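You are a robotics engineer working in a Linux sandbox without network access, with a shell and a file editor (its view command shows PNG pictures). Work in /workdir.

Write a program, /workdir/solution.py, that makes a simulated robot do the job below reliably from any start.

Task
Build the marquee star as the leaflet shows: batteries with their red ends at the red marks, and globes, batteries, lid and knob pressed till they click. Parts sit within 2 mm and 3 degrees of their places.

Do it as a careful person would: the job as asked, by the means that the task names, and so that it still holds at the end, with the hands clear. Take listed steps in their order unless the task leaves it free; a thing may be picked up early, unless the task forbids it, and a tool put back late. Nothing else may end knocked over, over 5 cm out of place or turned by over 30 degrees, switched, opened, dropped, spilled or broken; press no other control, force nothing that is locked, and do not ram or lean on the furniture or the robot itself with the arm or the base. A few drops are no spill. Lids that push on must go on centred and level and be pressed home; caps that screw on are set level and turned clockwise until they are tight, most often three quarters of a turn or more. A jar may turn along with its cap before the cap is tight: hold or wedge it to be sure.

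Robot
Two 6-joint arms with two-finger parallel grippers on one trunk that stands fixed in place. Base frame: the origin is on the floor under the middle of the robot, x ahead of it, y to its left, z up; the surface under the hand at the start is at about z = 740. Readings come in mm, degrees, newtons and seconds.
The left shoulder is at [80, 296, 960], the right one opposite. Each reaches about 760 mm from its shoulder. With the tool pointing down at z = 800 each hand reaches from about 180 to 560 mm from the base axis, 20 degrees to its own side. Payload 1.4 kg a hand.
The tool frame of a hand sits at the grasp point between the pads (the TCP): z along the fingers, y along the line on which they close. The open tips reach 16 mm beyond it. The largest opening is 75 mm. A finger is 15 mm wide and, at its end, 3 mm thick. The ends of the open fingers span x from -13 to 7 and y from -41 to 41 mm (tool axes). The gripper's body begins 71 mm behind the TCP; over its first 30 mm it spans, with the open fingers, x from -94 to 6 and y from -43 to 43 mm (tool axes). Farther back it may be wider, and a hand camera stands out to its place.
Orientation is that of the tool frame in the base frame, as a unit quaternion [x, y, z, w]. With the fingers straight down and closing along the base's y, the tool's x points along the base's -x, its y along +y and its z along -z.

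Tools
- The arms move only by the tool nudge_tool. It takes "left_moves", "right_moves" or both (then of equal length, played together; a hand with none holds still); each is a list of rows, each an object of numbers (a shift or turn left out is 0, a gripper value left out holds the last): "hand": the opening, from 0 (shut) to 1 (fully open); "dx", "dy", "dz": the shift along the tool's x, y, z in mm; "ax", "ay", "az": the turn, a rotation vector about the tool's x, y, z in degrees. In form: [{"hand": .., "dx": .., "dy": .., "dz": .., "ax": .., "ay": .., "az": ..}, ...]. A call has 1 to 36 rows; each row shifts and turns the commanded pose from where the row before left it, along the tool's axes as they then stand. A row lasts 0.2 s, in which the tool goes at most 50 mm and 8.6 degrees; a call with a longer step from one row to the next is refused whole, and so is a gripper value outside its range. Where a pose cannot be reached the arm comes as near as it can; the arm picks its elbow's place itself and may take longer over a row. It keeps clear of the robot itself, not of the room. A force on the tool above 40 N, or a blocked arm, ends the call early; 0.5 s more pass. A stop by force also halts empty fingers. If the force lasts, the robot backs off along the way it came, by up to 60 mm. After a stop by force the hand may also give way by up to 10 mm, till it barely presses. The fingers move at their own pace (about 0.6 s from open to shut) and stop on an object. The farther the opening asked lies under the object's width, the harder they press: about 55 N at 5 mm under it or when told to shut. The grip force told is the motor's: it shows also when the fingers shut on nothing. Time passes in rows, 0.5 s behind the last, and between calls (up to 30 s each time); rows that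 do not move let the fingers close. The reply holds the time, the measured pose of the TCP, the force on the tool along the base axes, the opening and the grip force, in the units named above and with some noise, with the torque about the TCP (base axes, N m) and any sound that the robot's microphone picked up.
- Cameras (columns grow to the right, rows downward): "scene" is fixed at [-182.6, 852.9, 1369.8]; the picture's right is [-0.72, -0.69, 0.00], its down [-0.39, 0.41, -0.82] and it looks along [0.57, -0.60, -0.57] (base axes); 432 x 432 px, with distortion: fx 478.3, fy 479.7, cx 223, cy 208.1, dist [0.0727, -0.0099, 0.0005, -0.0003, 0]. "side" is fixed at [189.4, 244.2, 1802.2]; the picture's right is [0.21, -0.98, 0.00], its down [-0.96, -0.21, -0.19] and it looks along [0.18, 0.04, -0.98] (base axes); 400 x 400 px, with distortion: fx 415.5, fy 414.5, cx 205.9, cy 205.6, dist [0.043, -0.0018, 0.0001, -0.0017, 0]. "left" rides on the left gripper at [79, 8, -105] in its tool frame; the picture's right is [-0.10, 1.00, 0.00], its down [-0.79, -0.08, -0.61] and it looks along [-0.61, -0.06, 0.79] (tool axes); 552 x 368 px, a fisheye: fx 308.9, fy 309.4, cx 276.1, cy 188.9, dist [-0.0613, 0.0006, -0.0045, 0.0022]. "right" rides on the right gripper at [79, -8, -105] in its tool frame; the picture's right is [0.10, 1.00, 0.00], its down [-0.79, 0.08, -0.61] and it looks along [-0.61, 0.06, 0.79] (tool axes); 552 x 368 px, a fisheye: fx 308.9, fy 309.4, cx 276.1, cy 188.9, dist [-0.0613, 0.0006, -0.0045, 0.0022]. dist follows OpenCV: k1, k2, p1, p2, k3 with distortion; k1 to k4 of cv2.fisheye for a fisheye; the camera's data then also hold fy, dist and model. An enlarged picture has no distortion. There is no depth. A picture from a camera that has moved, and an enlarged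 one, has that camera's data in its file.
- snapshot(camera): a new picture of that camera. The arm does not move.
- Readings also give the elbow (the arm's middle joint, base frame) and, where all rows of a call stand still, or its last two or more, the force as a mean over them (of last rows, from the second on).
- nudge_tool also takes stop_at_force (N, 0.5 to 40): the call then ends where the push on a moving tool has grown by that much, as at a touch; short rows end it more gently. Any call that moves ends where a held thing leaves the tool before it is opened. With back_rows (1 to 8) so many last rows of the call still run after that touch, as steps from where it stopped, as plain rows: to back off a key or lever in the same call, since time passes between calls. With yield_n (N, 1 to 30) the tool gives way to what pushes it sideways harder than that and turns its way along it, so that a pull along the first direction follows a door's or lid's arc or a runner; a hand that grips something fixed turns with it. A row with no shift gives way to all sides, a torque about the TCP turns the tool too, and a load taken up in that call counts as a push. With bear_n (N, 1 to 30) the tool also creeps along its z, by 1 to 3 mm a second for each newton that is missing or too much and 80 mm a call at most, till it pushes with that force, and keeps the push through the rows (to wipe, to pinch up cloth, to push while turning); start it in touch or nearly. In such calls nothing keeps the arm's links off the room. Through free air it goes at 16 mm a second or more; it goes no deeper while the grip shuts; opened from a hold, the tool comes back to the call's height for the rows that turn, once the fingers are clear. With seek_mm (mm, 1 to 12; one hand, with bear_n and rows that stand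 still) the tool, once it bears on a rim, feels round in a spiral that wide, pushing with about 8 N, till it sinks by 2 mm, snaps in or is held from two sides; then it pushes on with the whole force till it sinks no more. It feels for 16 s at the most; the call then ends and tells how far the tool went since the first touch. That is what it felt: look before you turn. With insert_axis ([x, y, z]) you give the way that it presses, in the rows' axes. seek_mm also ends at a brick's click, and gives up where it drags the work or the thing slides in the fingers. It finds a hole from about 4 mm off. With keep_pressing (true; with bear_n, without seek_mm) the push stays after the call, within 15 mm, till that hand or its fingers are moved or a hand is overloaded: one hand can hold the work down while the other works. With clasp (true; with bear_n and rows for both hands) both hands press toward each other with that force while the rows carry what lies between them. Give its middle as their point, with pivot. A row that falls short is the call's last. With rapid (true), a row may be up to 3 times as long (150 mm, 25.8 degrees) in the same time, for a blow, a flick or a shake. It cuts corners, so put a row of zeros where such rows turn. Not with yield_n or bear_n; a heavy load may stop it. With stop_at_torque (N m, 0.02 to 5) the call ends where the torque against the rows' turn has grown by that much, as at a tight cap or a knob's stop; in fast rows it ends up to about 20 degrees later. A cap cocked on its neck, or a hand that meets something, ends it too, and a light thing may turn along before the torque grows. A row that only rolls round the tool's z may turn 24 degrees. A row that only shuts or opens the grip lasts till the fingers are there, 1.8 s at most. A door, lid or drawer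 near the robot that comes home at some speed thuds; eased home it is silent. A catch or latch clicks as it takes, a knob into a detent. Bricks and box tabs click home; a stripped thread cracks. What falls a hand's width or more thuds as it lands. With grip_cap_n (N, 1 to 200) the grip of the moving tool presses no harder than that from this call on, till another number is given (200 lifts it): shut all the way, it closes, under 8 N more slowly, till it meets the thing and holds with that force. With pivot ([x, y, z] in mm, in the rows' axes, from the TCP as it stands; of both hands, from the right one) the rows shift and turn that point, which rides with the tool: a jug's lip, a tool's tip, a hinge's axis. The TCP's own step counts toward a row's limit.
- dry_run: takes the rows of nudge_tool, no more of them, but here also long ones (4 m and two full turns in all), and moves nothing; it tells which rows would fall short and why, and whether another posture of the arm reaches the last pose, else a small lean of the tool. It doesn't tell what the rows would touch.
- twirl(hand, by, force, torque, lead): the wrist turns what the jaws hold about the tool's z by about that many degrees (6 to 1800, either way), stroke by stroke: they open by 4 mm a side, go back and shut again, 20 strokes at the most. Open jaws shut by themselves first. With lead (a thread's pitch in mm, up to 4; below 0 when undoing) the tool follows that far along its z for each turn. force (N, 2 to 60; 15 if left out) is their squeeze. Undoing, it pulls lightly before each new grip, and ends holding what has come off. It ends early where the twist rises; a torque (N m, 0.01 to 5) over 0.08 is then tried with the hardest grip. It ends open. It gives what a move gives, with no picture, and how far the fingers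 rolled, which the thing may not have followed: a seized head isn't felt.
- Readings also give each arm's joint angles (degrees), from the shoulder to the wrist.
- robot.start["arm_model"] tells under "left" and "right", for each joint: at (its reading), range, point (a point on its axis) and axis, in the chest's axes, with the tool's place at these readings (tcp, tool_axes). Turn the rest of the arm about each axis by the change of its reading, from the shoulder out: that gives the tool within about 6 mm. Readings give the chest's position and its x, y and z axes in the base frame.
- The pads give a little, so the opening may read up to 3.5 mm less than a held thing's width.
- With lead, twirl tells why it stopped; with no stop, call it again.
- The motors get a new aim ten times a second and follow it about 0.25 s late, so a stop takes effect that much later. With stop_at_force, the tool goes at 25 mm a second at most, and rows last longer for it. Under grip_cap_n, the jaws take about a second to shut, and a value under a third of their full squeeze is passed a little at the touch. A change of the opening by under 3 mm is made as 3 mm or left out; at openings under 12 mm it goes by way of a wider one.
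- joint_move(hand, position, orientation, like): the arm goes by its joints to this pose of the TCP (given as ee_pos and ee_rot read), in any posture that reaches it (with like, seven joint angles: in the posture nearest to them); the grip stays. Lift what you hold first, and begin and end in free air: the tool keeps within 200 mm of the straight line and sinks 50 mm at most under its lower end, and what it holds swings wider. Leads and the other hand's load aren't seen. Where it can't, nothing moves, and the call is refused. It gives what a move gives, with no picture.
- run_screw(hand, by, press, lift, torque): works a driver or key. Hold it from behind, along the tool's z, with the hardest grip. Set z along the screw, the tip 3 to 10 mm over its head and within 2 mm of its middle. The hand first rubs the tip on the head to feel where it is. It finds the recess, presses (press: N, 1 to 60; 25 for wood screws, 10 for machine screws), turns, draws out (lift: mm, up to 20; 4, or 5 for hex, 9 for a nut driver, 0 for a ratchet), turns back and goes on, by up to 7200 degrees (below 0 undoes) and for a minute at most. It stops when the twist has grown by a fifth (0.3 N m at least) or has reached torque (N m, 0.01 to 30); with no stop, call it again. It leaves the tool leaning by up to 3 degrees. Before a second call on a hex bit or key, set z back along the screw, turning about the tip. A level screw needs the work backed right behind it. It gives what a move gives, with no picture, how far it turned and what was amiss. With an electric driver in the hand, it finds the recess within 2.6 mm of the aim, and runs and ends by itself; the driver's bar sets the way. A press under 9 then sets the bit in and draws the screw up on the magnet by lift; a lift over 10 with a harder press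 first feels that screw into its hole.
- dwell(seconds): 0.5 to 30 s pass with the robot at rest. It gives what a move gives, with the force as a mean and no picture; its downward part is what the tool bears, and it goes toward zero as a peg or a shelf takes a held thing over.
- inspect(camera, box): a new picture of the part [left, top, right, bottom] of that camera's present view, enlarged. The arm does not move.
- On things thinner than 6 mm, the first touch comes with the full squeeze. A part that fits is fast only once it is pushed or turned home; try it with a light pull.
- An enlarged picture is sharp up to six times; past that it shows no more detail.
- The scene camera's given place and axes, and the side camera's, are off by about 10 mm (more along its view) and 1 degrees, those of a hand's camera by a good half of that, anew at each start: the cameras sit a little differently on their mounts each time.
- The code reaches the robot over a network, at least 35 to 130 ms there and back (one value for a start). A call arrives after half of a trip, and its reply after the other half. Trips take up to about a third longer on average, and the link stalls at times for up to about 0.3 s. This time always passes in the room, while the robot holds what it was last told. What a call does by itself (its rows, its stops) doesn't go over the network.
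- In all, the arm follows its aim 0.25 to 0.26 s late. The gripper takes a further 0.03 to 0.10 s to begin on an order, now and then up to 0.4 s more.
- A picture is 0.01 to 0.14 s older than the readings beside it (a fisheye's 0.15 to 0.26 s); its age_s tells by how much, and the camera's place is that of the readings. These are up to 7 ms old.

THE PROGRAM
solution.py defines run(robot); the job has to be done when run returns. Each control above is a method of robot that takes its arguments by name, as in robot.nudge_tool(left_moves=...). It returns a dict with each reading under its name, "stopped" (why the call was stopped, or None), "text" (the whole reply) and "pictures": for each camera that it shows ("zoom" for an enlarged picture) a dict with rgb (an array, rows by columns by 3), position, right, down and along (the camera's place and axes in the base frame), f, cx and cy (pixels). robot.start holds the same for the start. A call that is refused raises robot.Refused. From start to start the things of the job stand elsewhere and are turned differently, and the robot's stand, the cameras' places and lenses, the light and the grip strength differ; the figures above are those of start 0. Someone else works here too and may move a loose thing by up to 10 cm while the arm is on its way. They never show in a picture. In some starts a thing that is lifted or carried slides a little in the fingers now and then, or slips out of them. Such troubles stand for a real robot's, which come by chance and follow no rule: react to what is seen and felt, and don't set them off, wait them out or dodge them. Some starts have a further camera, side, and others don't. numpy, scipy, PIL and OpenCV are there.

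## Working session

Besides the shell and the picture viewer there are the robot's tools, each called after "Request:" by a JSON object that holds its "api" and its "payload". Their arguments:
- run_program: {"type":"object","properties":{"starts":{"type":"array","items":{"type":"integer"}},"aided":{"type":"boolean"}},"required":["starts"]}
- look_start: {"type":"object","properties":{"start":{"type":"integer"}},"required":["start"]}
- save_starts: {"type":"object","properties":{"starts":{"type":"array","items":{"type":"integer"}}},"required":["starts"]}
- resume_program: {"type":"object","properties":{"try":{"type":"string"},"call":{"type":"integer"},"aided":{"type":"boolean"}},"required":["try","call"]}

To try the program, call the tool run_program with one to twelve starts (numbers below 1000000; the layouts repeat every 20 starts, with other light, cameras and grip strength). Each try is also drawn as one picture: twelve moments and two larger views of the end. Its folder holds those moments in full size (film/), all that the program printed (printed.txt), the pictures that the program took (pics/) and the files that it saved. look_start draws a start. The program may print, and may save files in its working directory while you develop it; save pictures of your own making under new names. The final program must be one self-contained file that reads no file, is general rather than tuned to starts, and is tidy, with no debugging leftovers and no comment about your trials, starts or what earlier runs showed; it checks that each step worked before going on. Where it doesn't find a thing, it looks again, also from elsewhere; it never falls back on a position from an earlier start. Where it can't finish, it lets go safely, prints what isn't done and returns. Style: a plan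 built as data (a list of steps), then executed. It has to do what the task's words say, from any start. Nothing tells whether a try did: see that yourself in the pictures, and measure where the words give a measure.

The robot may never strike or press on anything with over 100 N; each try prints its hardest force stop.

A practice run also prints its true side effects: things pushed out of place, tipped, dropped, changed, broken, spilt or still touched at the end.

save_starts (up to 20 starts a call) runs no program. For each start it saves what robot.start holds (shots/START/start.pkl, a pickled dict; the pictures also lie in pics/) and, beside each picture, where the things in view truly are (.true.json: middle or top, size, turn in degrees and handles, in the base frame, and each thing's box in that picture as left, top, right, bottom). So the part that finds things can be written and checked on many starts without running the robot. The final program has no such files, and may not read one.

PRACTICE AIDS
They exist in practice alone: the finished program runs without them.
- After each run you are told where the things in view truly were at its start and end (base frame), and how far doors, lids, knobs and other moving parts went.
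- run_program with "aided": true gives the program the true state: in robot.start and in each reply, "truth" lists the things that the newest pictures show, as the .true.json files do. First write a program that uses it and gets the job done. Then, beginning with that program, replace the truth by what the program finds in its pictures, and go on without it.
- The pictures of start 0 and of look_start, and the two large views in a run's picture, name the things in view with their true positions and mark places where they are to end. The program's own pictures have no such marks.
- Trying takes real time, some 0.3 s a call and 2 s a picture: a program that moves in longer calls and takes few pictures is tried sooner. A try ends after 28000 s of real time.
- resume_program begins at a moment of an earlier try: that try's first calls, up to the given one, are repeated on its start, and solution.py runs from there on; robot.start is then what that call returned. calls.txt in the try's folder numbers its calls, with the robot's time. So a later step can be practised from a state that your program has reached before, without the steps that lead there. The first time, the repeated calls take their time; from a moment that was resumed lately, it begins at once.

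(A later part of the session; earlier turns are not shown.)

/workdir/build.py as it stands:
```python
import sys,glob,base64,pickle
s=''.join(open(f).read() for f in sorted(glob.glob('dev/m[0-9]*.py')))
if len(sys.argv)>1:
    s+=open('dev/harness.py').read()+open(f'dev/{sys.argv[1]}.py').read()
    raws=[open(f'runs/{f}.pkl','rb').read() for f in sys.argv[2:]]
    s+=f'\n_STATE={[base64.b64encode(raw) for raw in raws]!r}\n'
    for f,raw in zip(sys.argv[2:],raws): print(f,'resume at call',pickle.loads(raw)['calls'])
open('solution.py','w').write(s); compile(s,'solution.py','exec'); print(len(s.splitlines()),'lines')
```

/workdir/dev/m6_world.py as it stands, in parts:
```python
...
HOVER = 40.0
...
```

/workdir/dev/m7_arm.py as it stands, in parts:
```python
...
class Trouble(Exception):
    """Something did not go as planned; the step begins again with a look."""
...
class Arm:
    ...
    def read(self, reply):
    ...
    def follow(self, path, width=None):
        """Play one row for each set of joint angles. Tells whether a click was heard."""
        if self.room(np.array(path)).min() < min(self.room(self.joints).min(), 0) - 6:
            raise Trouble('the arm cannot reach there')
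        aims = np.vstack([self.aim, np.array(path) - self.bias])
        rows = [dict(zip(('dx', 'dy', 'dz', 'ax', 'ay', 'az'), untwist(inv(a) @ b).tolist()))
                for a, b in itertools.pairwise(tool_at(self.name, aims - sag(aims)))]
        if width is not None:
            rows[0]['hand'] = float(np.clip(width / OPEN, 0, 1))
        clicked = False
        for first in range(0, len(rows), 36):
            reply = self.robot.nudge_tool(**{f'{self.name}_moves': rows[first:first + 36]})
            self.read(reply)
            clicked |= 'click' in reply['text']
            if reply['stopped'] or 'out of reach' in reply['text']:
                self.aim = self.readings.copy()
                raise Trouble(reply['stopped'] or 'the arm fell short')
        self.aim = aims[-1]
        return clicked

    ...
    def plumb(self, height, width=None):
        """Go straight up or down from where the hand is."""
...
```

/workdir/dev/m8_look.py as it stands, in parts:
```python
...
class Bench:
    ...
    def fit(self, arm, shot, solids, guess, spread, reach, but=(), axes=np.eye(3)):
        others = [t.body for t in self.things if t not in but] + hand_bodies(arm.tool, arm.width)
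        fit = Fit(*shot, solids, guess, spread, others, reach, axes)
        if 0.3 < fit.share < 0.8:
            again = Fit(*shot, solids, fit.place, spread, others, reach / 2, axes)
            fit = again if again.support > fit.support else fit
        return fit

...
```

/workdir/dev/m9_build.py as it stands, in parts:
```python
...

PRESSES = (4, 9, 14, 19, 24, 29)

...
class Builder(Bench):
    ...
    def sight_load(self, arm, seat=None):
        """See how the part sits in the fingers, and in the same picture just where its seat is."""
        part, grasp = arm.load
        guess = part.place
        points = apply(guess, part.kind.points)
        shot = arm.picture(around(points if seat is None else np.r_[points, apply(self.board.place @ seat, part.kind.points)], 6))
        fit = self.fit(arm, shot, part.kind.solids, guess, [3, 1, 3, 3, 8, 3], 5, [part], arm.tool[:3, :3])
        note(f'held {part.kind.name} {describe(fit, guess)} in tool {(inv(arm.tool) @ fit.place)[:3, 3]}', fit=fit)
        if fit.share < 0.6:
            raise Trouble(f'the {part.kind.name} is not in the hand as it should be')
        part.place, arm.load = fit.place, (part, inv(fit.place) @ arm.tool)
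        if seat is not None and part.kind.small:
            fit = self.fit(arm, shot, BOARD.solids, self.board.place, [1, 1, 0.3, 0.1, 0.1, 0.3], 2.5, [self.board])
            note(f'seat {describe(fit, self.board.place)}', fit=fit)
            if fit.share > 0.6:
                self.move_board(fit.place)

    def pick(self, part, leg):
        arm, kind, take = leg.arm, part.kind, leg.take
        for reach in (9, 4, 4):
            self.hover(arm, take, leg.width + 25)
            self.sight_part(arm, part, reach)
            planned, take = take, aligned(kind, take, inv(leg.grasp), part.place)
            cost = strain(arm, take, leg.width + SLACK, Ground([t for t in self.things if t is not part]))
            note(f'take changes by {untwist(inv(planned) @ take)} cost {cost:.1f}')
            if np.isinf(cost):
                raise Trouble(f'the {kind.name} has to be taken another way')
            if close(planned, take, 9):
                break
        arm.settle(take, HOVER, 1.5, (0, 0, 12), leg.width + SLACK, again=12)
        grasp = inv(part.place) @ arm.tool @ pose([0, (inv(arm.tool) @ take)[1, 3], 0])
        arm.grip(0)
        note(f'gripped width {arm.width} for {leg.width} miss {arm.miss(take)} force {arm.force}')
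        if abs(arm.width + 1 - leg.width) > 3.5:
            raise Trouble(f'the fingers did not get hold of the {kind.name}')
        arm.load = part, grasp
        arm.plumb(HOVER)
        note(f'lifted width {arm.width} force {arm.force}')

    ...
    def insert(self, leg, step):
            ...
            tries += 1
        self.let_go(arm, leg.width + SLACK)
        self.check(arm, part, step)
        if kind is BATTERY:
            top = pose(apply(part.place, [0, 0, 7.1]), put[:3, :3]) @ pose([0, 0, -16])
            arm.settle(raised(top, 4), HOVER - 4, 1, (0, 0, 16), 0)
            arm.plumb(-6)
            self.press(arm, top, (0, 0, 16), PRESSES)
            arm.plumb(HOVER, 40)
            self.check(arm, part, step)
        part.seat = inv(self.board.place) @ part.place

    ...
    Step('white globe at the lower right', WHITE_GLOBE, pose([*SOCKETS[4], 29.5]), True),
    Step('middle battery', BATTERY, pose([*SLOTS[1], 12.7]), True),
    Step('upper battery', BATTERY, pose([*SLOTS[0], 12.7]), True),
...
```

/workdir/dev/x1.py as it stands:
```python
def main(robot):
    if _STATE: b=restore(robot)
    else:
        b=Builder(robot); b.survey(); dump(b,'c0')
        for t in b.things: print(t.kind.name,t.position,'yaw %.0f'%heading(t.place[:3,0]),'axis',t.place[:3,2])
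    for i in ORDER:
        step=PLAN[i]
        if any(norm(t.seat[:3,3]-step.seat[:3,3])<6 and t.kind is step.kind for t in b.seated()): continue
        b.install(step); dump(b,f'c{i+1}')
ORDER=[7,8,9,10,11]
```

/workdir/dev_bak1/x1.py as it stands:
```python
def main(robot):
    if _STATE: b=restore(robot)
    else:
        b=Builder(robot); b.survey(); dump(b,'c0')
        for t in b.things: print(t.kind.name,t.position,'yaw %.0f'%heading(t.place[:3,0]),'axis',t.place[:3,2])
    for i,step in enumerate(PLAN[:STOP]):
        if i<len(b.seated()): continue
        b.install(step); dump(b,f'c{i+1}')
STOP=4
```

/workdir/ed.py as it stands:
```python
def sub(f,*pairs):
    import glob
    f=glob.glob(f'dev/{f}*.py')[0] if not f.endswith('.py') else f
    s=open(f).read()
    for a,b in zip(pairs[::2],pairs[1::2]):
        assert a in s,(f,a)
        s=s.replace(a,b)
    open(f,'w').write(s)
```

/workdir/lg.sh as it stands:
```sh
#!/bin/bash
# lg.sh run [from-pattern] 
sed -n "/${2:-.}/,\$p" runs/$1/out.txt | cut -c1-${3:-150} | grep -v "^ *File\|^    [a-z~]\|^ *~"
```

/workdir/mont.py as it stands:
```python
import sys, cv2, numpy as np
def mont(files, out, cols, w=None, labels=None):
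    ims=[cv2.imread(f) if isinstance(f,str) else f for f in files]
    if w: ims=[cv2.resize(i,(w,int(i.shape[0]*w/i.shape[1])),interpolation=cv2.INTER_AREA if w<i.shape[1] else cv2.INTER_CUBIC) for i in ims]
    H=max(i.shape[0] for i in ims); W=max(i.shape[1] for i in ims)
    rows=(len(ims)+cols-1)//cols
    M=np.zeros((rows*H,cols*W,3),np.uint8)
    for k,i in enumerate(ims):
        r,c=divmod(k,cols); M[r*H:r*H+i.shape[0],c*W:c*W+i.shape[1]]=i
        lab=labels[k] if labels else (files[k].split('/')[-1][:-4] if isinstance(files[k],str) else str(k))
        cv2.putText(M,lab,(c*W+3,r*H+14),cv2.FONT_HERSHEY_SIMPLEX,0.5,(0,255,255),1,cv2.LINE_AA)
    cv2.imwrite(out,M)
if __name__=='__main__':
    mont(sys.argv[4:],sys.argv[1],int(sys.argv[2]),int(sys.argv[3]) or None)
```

```bash
cd /workdir && ls runs | tail -3 && ./lg.sh $(ls runs | tail -1) . 190
```

```text
014_start0
015_start0
016_start0
restored, off 4.461321052448461
  62    0.0 LEG middle battery: left cost 0.9 last True w 50.0 take [422.58  75.84 768.27] z [ 0. -0. -1.] put [347.  316.9 764.7] z [ 0.  0. -1.]
  64  130.9 sight battery share 0.96 length 136 off [ 2.07 -2.74  5.    0.06 -0.84 -0.37] at [419.91  73.69 761.27] axis [-0.    0.02  1.  ] error -1.2 [f001]
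  64  130.9 take changes by [ 2.75 -1.89 -3.83  0.84 -0.06  0.37] cost 0.1
  65  134.5    settle 0 [-0.07 -0.84  0.41] turn 0.11
  66  136.2 gripped width 49.4 for 50.0 miss [-0.58 -0.47  0.01] force [ 0.45 -0.04  2.1 ]
  67  138.8 lifted width 49.4 force [-0.2  1.3 -1.7]
  69  143.5 board share 0.90 length 698 off [-0.36 -0.1  -0.85 -0.17 -0.07  0.06] [f002]
  70  143.5 held battery share 0.87 length 130 off [ 0.44  0.85 -1.18 -0.04 -1.3  -0.77] in tool [-0.93 -0.44 13.57] [f003]
  70  143.5 seat share 0.89 length 520 off [-0.04  0.05  0.    0.   -0.01 -0.  ] [f004]
  70  143.5 put changes by [ 0.95  0.42 -1.09 -1.21  0.02 -0.83] cost 0.6 seen miss [ 1.34 -0.72 38.54]
  71  147.2    settle 0 [ 1.1   0.02 -1.81] turn 0.30
  72  149.8    settle 1 [0.54 0.8  0.4 ] turn 0.04
  73  152.6    settle 2 [ 0.21 -1.44 -0.08] turn 0.20
  74  155.2    settle 3 [-0.38 -1.16 -0.46] turn 0.22
  75  155.2 held battery share 0.90 length 117 off [-0.31 -0.04  0.47 -0.63  1.37  0.94] in tool [-0.9  -0.12 13.11] [f005]
  75  155.2 seat share 0.88 length 449 off [ 0.08 -0.18 -0.19 -0.02  0.   -0.07] [f006]
  75  155.2 put changes by [ 0.27  0.07  0.63  1.38 -0.62  0.98] cost 0.4 seen miss [ 0.97 -0.16 11.66]
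  76  158.2    settle 0 [-0.37  0.74  0.49] turn 0.15
  77  160.8    settle 1 [-0.97 -0.1   0.47] turn 0.26
  78  163.4    settle 2 [ 0.32  0.22 -1.16] turn 0.22
  78  163.4 above miss [ 0.32  0.22 10.34] force [-0.07  0.57  0.56]
  79  164.8 down click False miss [0.72 0.22 6.88] force [-0.6  0.4  1.1]
  83  171.8 board share 0.90 length 968 off [-0.29 -0.21 -1.22 -0.24 -0.02 -0.11] [f007]
  84  171.8 check battery share 0.98 length 128 off [ 0.13 -0.42  7.52 -0.02 -0.6  -0.62] [f008]
  85  175.7    settle 0 [0.33 0.04 0.37] turn 0.38
  87  179.1 press 4: click False miss [-0.13  1.06 -1.29] force [-0.51 -0.05  4.16] width 0.0
  88  180.8 REPLY heard: snap
  88  180.8 press 9: click False miss [-2.59  0.61 -6.26] force [1.21 0.32 7.15] width 0.0
  89  182.6 press 14: click False miss [-3.06  0.6  -7.21] force [ 0.69 -0.13 15.95] width 0.0
  90  184.4 press 19: click False miss [-3.48  0.36 -7.71] force [ 1.86  0.06 21.28] width 0.0
  91  186.2 press 24: click False miss [-6.02  0.36 -8.74] force [ 1.92  0.23 27.2 ] width 0.0
  92  188.0 press 29: click False miss [ -8.33   0.4  -11.62] force [ 2.5  -0.03 30.37] width 0.0
  93  189.8 relaxed miss [-2.94  0.69 -6.14] force [0.84 0.13 4.83]
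  96  195.2 board share 0.87 length 931 off [-0.21  0.22 -0.55 -0.12 -0.05  0.  ] [f009]
  97  195.2 check battery share 0.94 length 132 off [-0.06 -1.88  4.38 -4.36  1.64  0.64] [f010]
  98  196.7 CHECKPOINT c8
  98  196.7 LEG upper battery: left cost 0.9 last True w 50.0 take [378.31  73.97 767.58] z [-0. -0. -1.] put [364.87 316.06 764.37] z [-0. -0. -1.]
 100  200.8 sight battery share 0.97 length 137 off [ 1.5  -2.51  5.8   0.02 -0.89 -0.44] at [375.84  72.36 761.39] axis [0.   0.02 1.  ] error -1.3 [f011]
 100  200.8 take changes by [ 2.51 -1.31 -4.51  0.89 -0.02  0.44] cost 0.2
 101  204.3    settle 0 [-1.45 -0.79 -0.51] turn 0.56
 102  207.3    settle 1 [ 0.62 -0.72  1.35] turn 0.18
 103  209.1 gripped width 49.4 for 50.0 miss [ 0.03 -0.42  0.39] force [0.01 0.23 1.94]
 104  211.7 lifted width 49.4 force [ 0.6  0.2 -1.5]
 106  216.1 board share 0.83 length 939 off [ 0.46 -0.28 -0.74 -0.16 -0.04 -0.09] [f012]
 107  216.1 held battery share 0.91 length 129 off [ 0.21 -0.39  1.12 -3.41 -0.56 -0.3 ] in tool [ 1.   -0.2  12.21] [f013]
 107  216.1 seat share 0.94 length 404 off [-0.06  0.15 -0.    0.02  0.01 -0.  ] [f014]
 107  216.1 put changes by [-0.15 -0.14 -0.09 -0.49 -3.48 -0.07] cost 0.8 seen miss [ 0.07 -1.49 38.08]
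 108  220.1    settle 0 [-0.83 -0.39 -1.82] turn 0.20
 109  222.9    settle 1 [ 0.23  1.16 -0.91] turn 0.23
 110  225.5    settle 2 [-1.11 -0.51 -0.53] turn 0.31
 111  228.1    settle 3 [ 0.65  0.93 -0.  ] turn 0.35
 112  228.1 held battery share 0.84 length 114 off [-0.03  0.73 -0.71 -0.48 -0.31 -0.29] in tool [ 0.32 -0.17 12.97] [f015]
 112  228.1 seat share 0.92 length 321 off [-0.07  0.35 -0.18  0.02 -0.    0.01] [f016]
 112  228.1 put changes by [ 0.46 -0.05 -0.52 -0.32 -0.5  -0.29] cost 0.7 seen miss [-1.    0.87 11.01]
 113  231.0    settle 0 [-0.03  0.02  0.73] turn 0.32
 113  231.0 above miss [-0.03  0.02 12.23] force [-0.03  0.17  0.76]
 114  232.4 down click False miss [-0.09 -0.74  7.7 ] force [0.2 0.8 1.3]
 118  239.4 board share 0.84 length 1170 off [-0.04 -0.22 -0.68 -0.17 -0.04  0.04] [f017]
 119  239.4 check battery share 0.96 length 134 off [ 0.21 -0.4   7.45  0.16 -0.76 -0.27] [f018]
 120  242.9    settle 0 [-0.55  0.08  0.12] turn 0.38
 122  246.3 press 4: click False miss [-1.31  0.67 -1.58] force [-0.29 -0.46  5.49] width 0.0
 123  248.2 REPLY heard: snap
 123  248.2 press 9: click False miss [-3.7   0.51 -6.93] force [ 1.49  0.2  10.01] width 0.0
 124  250.0 press 14: click False miss [-4.23  0.42 -7.64] force [ 0.67 -0.15 16.82] width 0.0
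 125  251.8 press 19: click False miss [-4.55  0.33 -8.08] force [ 0.15 -0.52 23.54] width 0.0
 126  253.6 press 24: click False miss [-7.32  0.15 -9.57] force [ 1.79 -0.16 28.25] width 0.0
 127  255.4 press 29: click False miss [ -9.53  -0.03 -12.57] force [ 1.64  0.21 31.91] width 0.0
 128  257.2 relaxed miss [-3.34 -0.43 -6.62] force [0.34 0.87 5.94]
 131  262.4 board share 0.21 length 1139 off [ 1.62  0.6  -1.32  0.17 -1.55  0.16] [f019]
 132  262.4 check battery share 0.00 length 25 off [ 0.59 -0.88  0.04 -0.3  -1.72  2.2 ] [f020]
 133  263.8 CHECKPOINT c9
 133  263.8 LEG lower battery: left cost 3.3 last True w 50.0 take [331.55  70.97 773.71] z [ 0.   -0.03 -1.  ] put [329.09 319.73 764.43] z [-0. -0. -1.]
 135  268.0 sight battery share 0.95 length 138 off [-0.26 -0.01  0.32  0.04  0.24 -0.37] at [331.59  70.91 762.02] axis [-0.    0.02  1.  ] error -1.9 [f021]
 135  268.0 take changes by [ 0.02  0.26  1.6  -0.24 -0.04  0.37] cost 0.2
 136  271.6    settle 0 [ 0.41 -1.82  0.2 ] turn 0.25
 137  274.6    settle 1 [-0.59  0.34 -0.51] turn 0.46
 138  276.4 gripped width 49.4 for 50.0 miss [-0.39  0.54 -0.85] force [0.29 0.04 2.33]
 139  279.0 lifted width 49.4 force [-0.3  0.  -0.5]
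 141  283.6 board share 0.82 length 632 off [ 3.38 -0.62 -0.76 -0.42 -0.09  2.45] [f022]
 142  283.6 held battery share 0.73 length 61 off [ 0.    0.04 -0.11  0.17  0.58  0.49] in tool [-0.62 -0.02 11.62] [f023]
 142  283.6 seat share 0.88 length 394 off [ 0.08  0.25 -0.27  0.05  0.01  0.08] [f024]
 142  283.6 put changes by [ 1.34 -9.75  0.22  0.56  0.38 -2.49] cost 2.2 seen miss [-9.62  2.3  39.62]
 143  287.3    settle 0 [-1.22 -0.24  0.47] turn 0.31
 144  289.9    settle 1 [0.76 0.54 0.49] turn 0.07
 145  292.5    settle 2 [-0.9  -1.17  0.27] turn 0.13
 146  295.1    settle 3 [ 0.16  1.16 -0.79] turn 0.27
 147  295.1 held battery share 0.83 length 82 off [ 0.39  1.47 -2.19 -0.99 -0.39 -0.19] in tool [-2.09 -0.39 13.81] [f025]
 147  295.1 seat share 0.88 length 341 off [ 0.06  0.01 -0.12  0.06  0.02  0.07] [f026]
 147  295.1 put changes by [ 1.75  0.01 -1.88 -0.41 -1.06 -0.26] cost 0.9 seen miss [-1.04  1.52  8.78]
 148  297.9    settle 0 [-0.32  0.18 -0.41] turn 0.34
 148  297.9 above miss [-0.32  0.18 11.09] force [-0.12  0.82  0.89]
 149  299.3 down click False miss [-0.37  0.26  7.07] force [0.8 0.3 1. ]
 153  306.3 board share 0.84 length 871 off [ 0.33  0.24 -0.84 -0.18 -0.11 -0.08] [f027]
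 154  306.3 check battery share 0.97 length 86 off [ 0.15 -0.73  7.24 -0.74  2.48  1.69] [f028]
 155  309.9    settle 0 [-0.54 -0.4   0.36] turn 0.30
 157  313.3 press 4: click False miss [-1.82 -0.4  -1.26] force [0.45 0.44 4.7 ] width 0.0
 158  315.1 REPLY heard: snap
 158  315.1 press 9: click False miss [-2.73 -0.33 -5.7 ] force [-0.23  0.74  6.76] width 0.0
 159  316.9 press 14: click False miss [-2.69  0.09 -6.83] force [ 0.12 -0.05 15.  ] width 0.0
 160  318.7 press 19: click False miss [-3.14  0.6  -7.58] force [ 1.53 -0.41 21.91] width 0.0
 161  320.5 press 24: click False miss [-5.61  0.43 -8.48] force [ 1.69 -0.39 27.18] width 0.0
 162  322.3 press 29: click False miss [ -7.55   0.32 -11.01] force [ 3.3   0.04 30.48] width 0.0
 163  324.1 relaxed miss [-2.28  0.6  -6.15] force [ 1.12 -0.54  5.66]
 166  329.3 board share 0.82 length 888 off [-1.6  -1.77 -0.77 -0.19 -0.05 -3.06] [f029]
 167  329.3 check battery share 0.97 length 103 off [ 0.33 -0.5   0.85 -0.08 -1.06  0.42] [f030]
 168  330.8 CHECKPOINT c10
 168  330.8 LEG battery lid: left cost 1.3 last True w 6 take [355.78 -42.11 778.28] z [-0.01 -0.09 -1.  ] put [344.97 315.43 781.55] z [ 0.01  0.1  -0.99]
 170  335.7 sight lid share 0.92 length 221 off [-1.38  0.96 -0.68 -0.09  1.85 -0.14] at [354.42 -44.67 748.67] axis [0.01 0.02 1.  ] error -2.7 [f031]
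 170  335.7 sight lid share 0.99 length 167 off [-1.53  0.91 -3.39 -0.19  1.67 -0.14] at [354.42 -44.8  745.95] axis [0.01 0.02 1.  ] error 0.0 [f032]
 170  335.7 take changes by [-0.33 -1.    3.45 -0.17 -1.67  0.16] cost 0.1
 171  339.5    settle 0 [ 0.3  -1.78  0.67] turn 0.50
 172  342.6    settle 1 [ 1.35 -1.27  0.65] turn 0.19
 173  344.4 gripped width 4.9 for 6 miss [ 1.24 -1.37  0.08] force [ 0.55 -0.41  1.76]
 174  347.0 lifted width 4.9 force [ 0.6 -0.4 -2.3]
 177  356.6 board share 0.92 length 1068 off [-1.38  0.3  -0.72 -0.05 -0.06  0.04] [f033]
 178  356.6 held lid share 0.97 length 180 off [-0.44  0.08  0.68  0.14  0.23 -0.09] in tool [ 2.48 -0.08 28.79] [f034]
 178  356.6 seat share 0.86 length 169 off [-0.16 -0.16  0.08  0.01 -0.    0.02] [f035]
 178  356.6 put changes by [-2.32 -0.01  0.45 -0.    0.06 -0.06] cost 0.7 seen miss [ 3.53 -0.26 37.81]
 179  360.2    settle 0 [1.01 0.19 0.78] turn 0.29
 180  362.8    settle 1 [0.5  0.11 1.1 ] turn 0.53
 181  362.8 held lid share 0.99 length 140 off [-0.02  0.02 -0.03 -0.07 -0.04 -0.01] in tool [ 2.47 -0.1  28.82] [f036]
 181  362.8 seat share 0.94 length 145 off [ 0.01 -0.22 -0.05 -0.02  0.01 -0.05] [f037]
 181  362.8 put changes by [-0.06  0.26 -0.01  0.05 -0.05  0.04] cost 0.7 seen miss [-0.08  0.7  10.08]
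 181  362.8 above miss [ 0.72  0.01 10.08] force [-0.05  0.24  1.07]
 182  364.9 down click False miss [ 0.58 -0.    1.71] force [-0.7 -0.4  7.1]
 183  366.7 bear click False miss [0.   0.83 1.37] force [0.29 0.33 7.69]
 184  368.4 press 4: click False miss [-0.    0.83  1.5 ] force [-0.89 -0.35  7.6 ] width 4.9
 185  370.2 REPLY heard: snap
 185  370.2 press 9: click False miss [-0.55  0.69  0.11] force [-0.32 -0.38 13.13] width 4.9
 186  372.0 press 14: click False miss [-0.84  1.09 -0.3 ] force [-0.84 -0.1  19.9 ] width 4.9
 187  373.8 press 19: click False miss [-2.73 -0.23 -1.02] force [-0.18  0.58 25.03] width 4.9
 188  375.6 press 24: click False miss [-5.98 -0.29 -4.25] force [ 0.78  0.72 28.4 ] width 4.9
 189  377.4 press 29: click False miss [-6.71 -0.02 -4.93] force [ 0.56  0.36 36.9 ] width 4.9
 190  379.2 relaxed miss [-0.26  0.51  0.71] force [-1.23 -0.07  1.79]
 194  386.2 board share 0.91 length 1005 off [ 0.22  0.16 -0.61 -0.06  0.02 -0.09] [f038]
 195  386.2 check lid share 0.87 length 219 off [-0.37  0.08  1.03 -0.03  0.07  0.17] [f039]
 196  387.6 CHECKPOINT c11
 196  387.6 LEG dimmer knob: left cost 0.3 last True w 18 take [409.82 -33.16 765.14] z [-0. -0. -1.] put [338.41 258.79 772.01] z [-0.  0. -1.]
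 199  396.6 sight knob share 1.00 length 46 off [-4.05 -4.4   3.68 -0.62  0.03 -0.12] at [405.44 -37.33 745.84] axis [0.   0.01 1.  ] error 0.2 [f040]
 199  396.6 take changes by [-5.78 -0.42 -3.84 -0.38 -0.49  0.  ] cost 0.1
 200  400.1    settle 0 [ 0.35 -0.33 -1.39] turn 0.25
 201  401.9 gripped width 16.3 for 18 miss [-0.28  0.63 -2.08] force [-1.23  1.93  1.13]
 202  404.5 lifted width 16.3 force [-0.5  1.1 -1.4]
 204  411.1 board share 0.78 length 805 off [ 2.49 -0.05 -1.02 -0.17 -0.14  0.15] [f041]
 205  411.1 held knob share 0.83 length 42 off [ 0.77  0.31  2.94 -3.98 -4.04 -0.58] in tool [ 0.71  0.3  18.66] [f042]
 205  411.1 seat share 0.94 length 175 off [-0.14  0.06  0.24  0.07 -0.   -0.01] [f043]
 205  411.1 put changes by [-1.87 -0.9   4.34  5.57  0.43  0.  ] cost 0.8 seen miss [-4.13  0.01 42.74]
 206  414.9    settle 0 [ 0.8  -0.16 -0.15] turn 0.12
 207  417.5    settle 1 [-0.37 -0.43  0.14] turn 0.35
 208  417.5 held knob share 0.58 length 41 off [ 0.58  0.41  1.28 -1.49  0.89 -0.27] in tool [ 1.41  0.36 17.37] [f044]
Traceback (most recent call last):
<run_path>.Trouble: the knob is not in the hand as it should be

real 575.5479879379272 cpu 6.451031399
```

```bash
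cd /workdir && R=runs/016_start0; python3 mont.py v/a.png 4 400 $R/f008.jpg $R/f010.jpg $R/f019.jpg $R/f023.jpg $R/f030.jpg $R/f039.jpg $R/f042.jpg $R/f044.jpg
```

```text
(no output)
```

View /workdir/v/a.png

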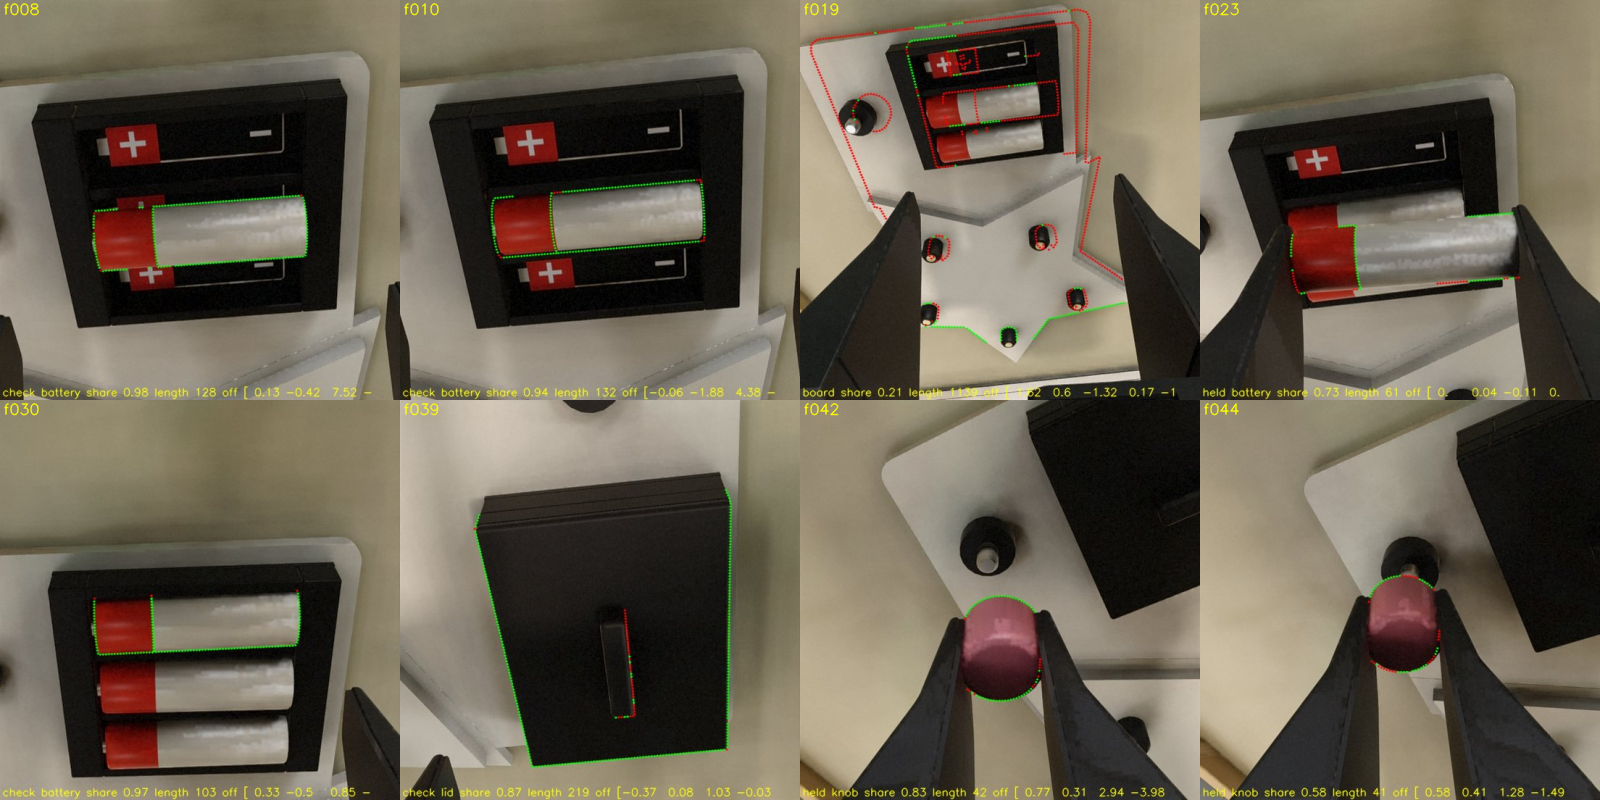

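```bash
cd /workdir && python3 - <<'EOF'
exec(open('ed.py').read())
sub('m7',"clicked |= 'click' in reply['text']","clicked |= 'snap' in reply['text'] or 'click' in reply['text']")
sub('m9',"arm.plumb(HOVER, 40)","arm.plumb(HOVER)","[3, 1, 3, 3, 8, 3], 5","[1.5, 0.6, 1.5, 2, 5, 2], 5","if fit.share < 0.6:\n            raise Trouble(f'the {part.kind.name} is not in","if fit.share < 0.4:\n            raise Trouble(f'the {part.kind.name} is not in",
"PRESSES = (4, 9, 14, 19, 24, 29)","PRESSES = (7, 11, 15, 19, 24, 29)", ", 12.7])",", 13.5])")
sub('dev/x1.py',"ORDER=[7,8,9,10,11]","ORDER=[1,2,3,4,5,6,11]")
EOF
python3 build.py x1 015_start0/c2 013_start3/c1
```

```text
015_start0/c2 resume at call 113
013_start3/c1 resume at call 110
1648 lines
```

Request:
{"api": "resume_program", "payload": {"try": "015_start0", "call": 113}}

```text
start 0: the program ran to its end; ended at 366 s after 53 calls; force stops 0; side effects: none; picture: runs/017_start0/film.png
truly, at the start (base frame, mm): star backboard middle [445.0, 291.0, 751.0], turned -96.0 degrees; glitter liner middle [444.0, 577.0, 775.0], turned -83.0 degrees; star rim middle [445.0, 577.0, 759.0], turned -83.0 degrees; white globe middle [502.0, 121.0, 758.0], turned 145.0 degrees; pink globe middle [514.0, 41.0, 758.0], turned -167.0 degrees; white globe middle [557.0, -65.0, 758.0], turned -52.0 degrees; white globe middle [472.0, 50.0, 761.0], turned -89.0 degrees; pink globe middle [454.0, -2.0, 758.0], turned 62.0 degrees; battery middle [333.0, 72.0, 760.0], turned -89.0 degrees; battery middle [377.0, 73.0, 760.0], turned -89.0 degrees; battery middle [421.0, 74.0, 760.0], turned -89.0 degrees; battery lid middle [356.0, -42.0, 755.0], turned -89.0 degrees; dimmer knob middle [408.0, -34.0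, 754.0], turned -69.0 degrees; globe tray middle [433.0, 14.0, 749.0], turned -89.0 degrees; star tray middle [439.0, 577.0, 753.0], turned -83.0 degrees; marquee leaflet middle [713.0, 282.0, 873.0], turned -92.0 degrees
truly, at the end (base frame, mm): star backboard middle [446.0, 291.0, 751.0], turned -96.0 degrees; glitter liner middle [480.0, 287.0, 760.0], turned -96.0 degrees; star rim middle [441.0, 575.0, 759.0], turned -83.0 degrees; white globe middle [502.0, 121.0, 758.0], turned 145.0 degrees; pink globe middle [514.0, 41.0, 758.0], turned -167.0 degrees; white globe middle [525.0, 282.0, 769.0], turned -29.0 degrees; white globe middle [472.0, 50.0, 761.0], turned -89.0 degrees; pink globe middle [428.0, 12.0, 758.0], turned 62.0 degrees; battery middle [333.0, 72.0, 760.0], turned -89.0 degrees; battery middle [377.0, 73.0, 760.0], turned -89.0 degrees; battery middle [421.0, 74.0, 760.0], turned -89.0 degrees; battery lid middle [356.0, -42.0, 755.0], turned -89.0 degrees; dimmer knob middle [408.0, -34.0, 754.0], turned -69.0 degrees; globe tray middle [433.0, 14.0, 749.0], turned -89.0 degrees; star tray middle [439.0, 577.0, 753.0], turned -83.0 degrees; marquee leaflet middle [713.0, 282.0, 873.0], turned -92.0 degrees
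<run_path>.Trouble: the pink globe is not where it was
```

Request:
{"api": "resume_program", "payload": {"try": "013_start3", "call": 110}}

```text
start 3: the program ran to its end; ended at 773 s after 190 calls; force stops 0; side effects: ms globe1 is still touched; picture: runs/018_start3/film.png
truly, at the start (base frame, mm): star backboard middle [468.0, 95.0, 751.0], turned -90.0 degrees; glitter liner middle [477.0, 374.0, 781.0], turned -77.0 degrees; star rim middle [489.0, 380.0, 759.0], turned -124.0 degrees; white globe middle [608.0, -108.0, 758.0], turned 151.0 degrees; pink globe middle [589.0, -163.0, 758.0], turned 88.0 degrees; white globe middle [565.0, -358.0, 753.0], turned -13.0 degrees; white globe middle [553.0, -105.0, 758.0], turned 138.0 degrees; pink globe middle [528.0, -205.0, 758.0], turned -132.0 degrees; battery middle [396.0, -135.0, 760.0], turned -90.0 degrees; battery middle [440.0, -135.0, 760.0], turned -90.0 degrees; battery middle [484.0, -135.0, 760.0], turned -90.0 degrees; battery lid middle [404.0, -233.0, 755.0], turned 14.0 degrees; dimmer knob middle [472.0, -222.0, 754.0], turned 98.0 degrees; globe tray middle [495.0, -195.0, 749.0], turned -90.0 degrees; star tray middle [474.0, 374.0, 753.0], turned -82.0 degrees; marquee leaflet middle [757.0, 88.0, 873.0], turned -89.0 degrees
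truly, at the end (base frame, mm): star backboard middle [468.0, 95.0, 751.0], turned -90.0 degrees; glitter liner middle [486.0, 100.0, 760.0], turned 54.0 degrees; star rim middle [497.0, 85.0, 758.0], turned -162.0 degrees; white globe middle [608.0, -108.0, 758.0], turned 150.0 degrees; pink globe middle [505.0, 45.0, 777.0], turned 132.0 degrees; white globe middle [548.0, 95.0, 769.0], turned -91.0 degrees; white globe middle [554.0, -105.0, 758.0], turned 138.0 degrees; pink globe middle [511.0, 146.0, 769.0], turned 43.0 degrees; battery middle [396.0, -135.0, 760.0], turned -90.0 degrees; battery middle [439.0, -135.0, 760.0], turned -87.0 degrees; battery middle [484.0, -135.0, 760.0], turned -90.0 degrees; battery lid middle [404.0, -233.0, 755.0], turned 14.0 degrees; dimmer knob middle [472.0, -222.0, 754.0], turned 98.0 degrees; globe tray middle [495.0, -195.0, 749.0], turned -90.0 degrees; marquee leaflet middle [757.0, 88.0, 873.0], turned -89.0 degrees; star tray middle [474.0, 374.0, 753.0], turned -82.0 degrees
<run_path>.Trouble: stopped in row 6 (left hand): the arm was blocked; the commanded pose is now the measured one
```

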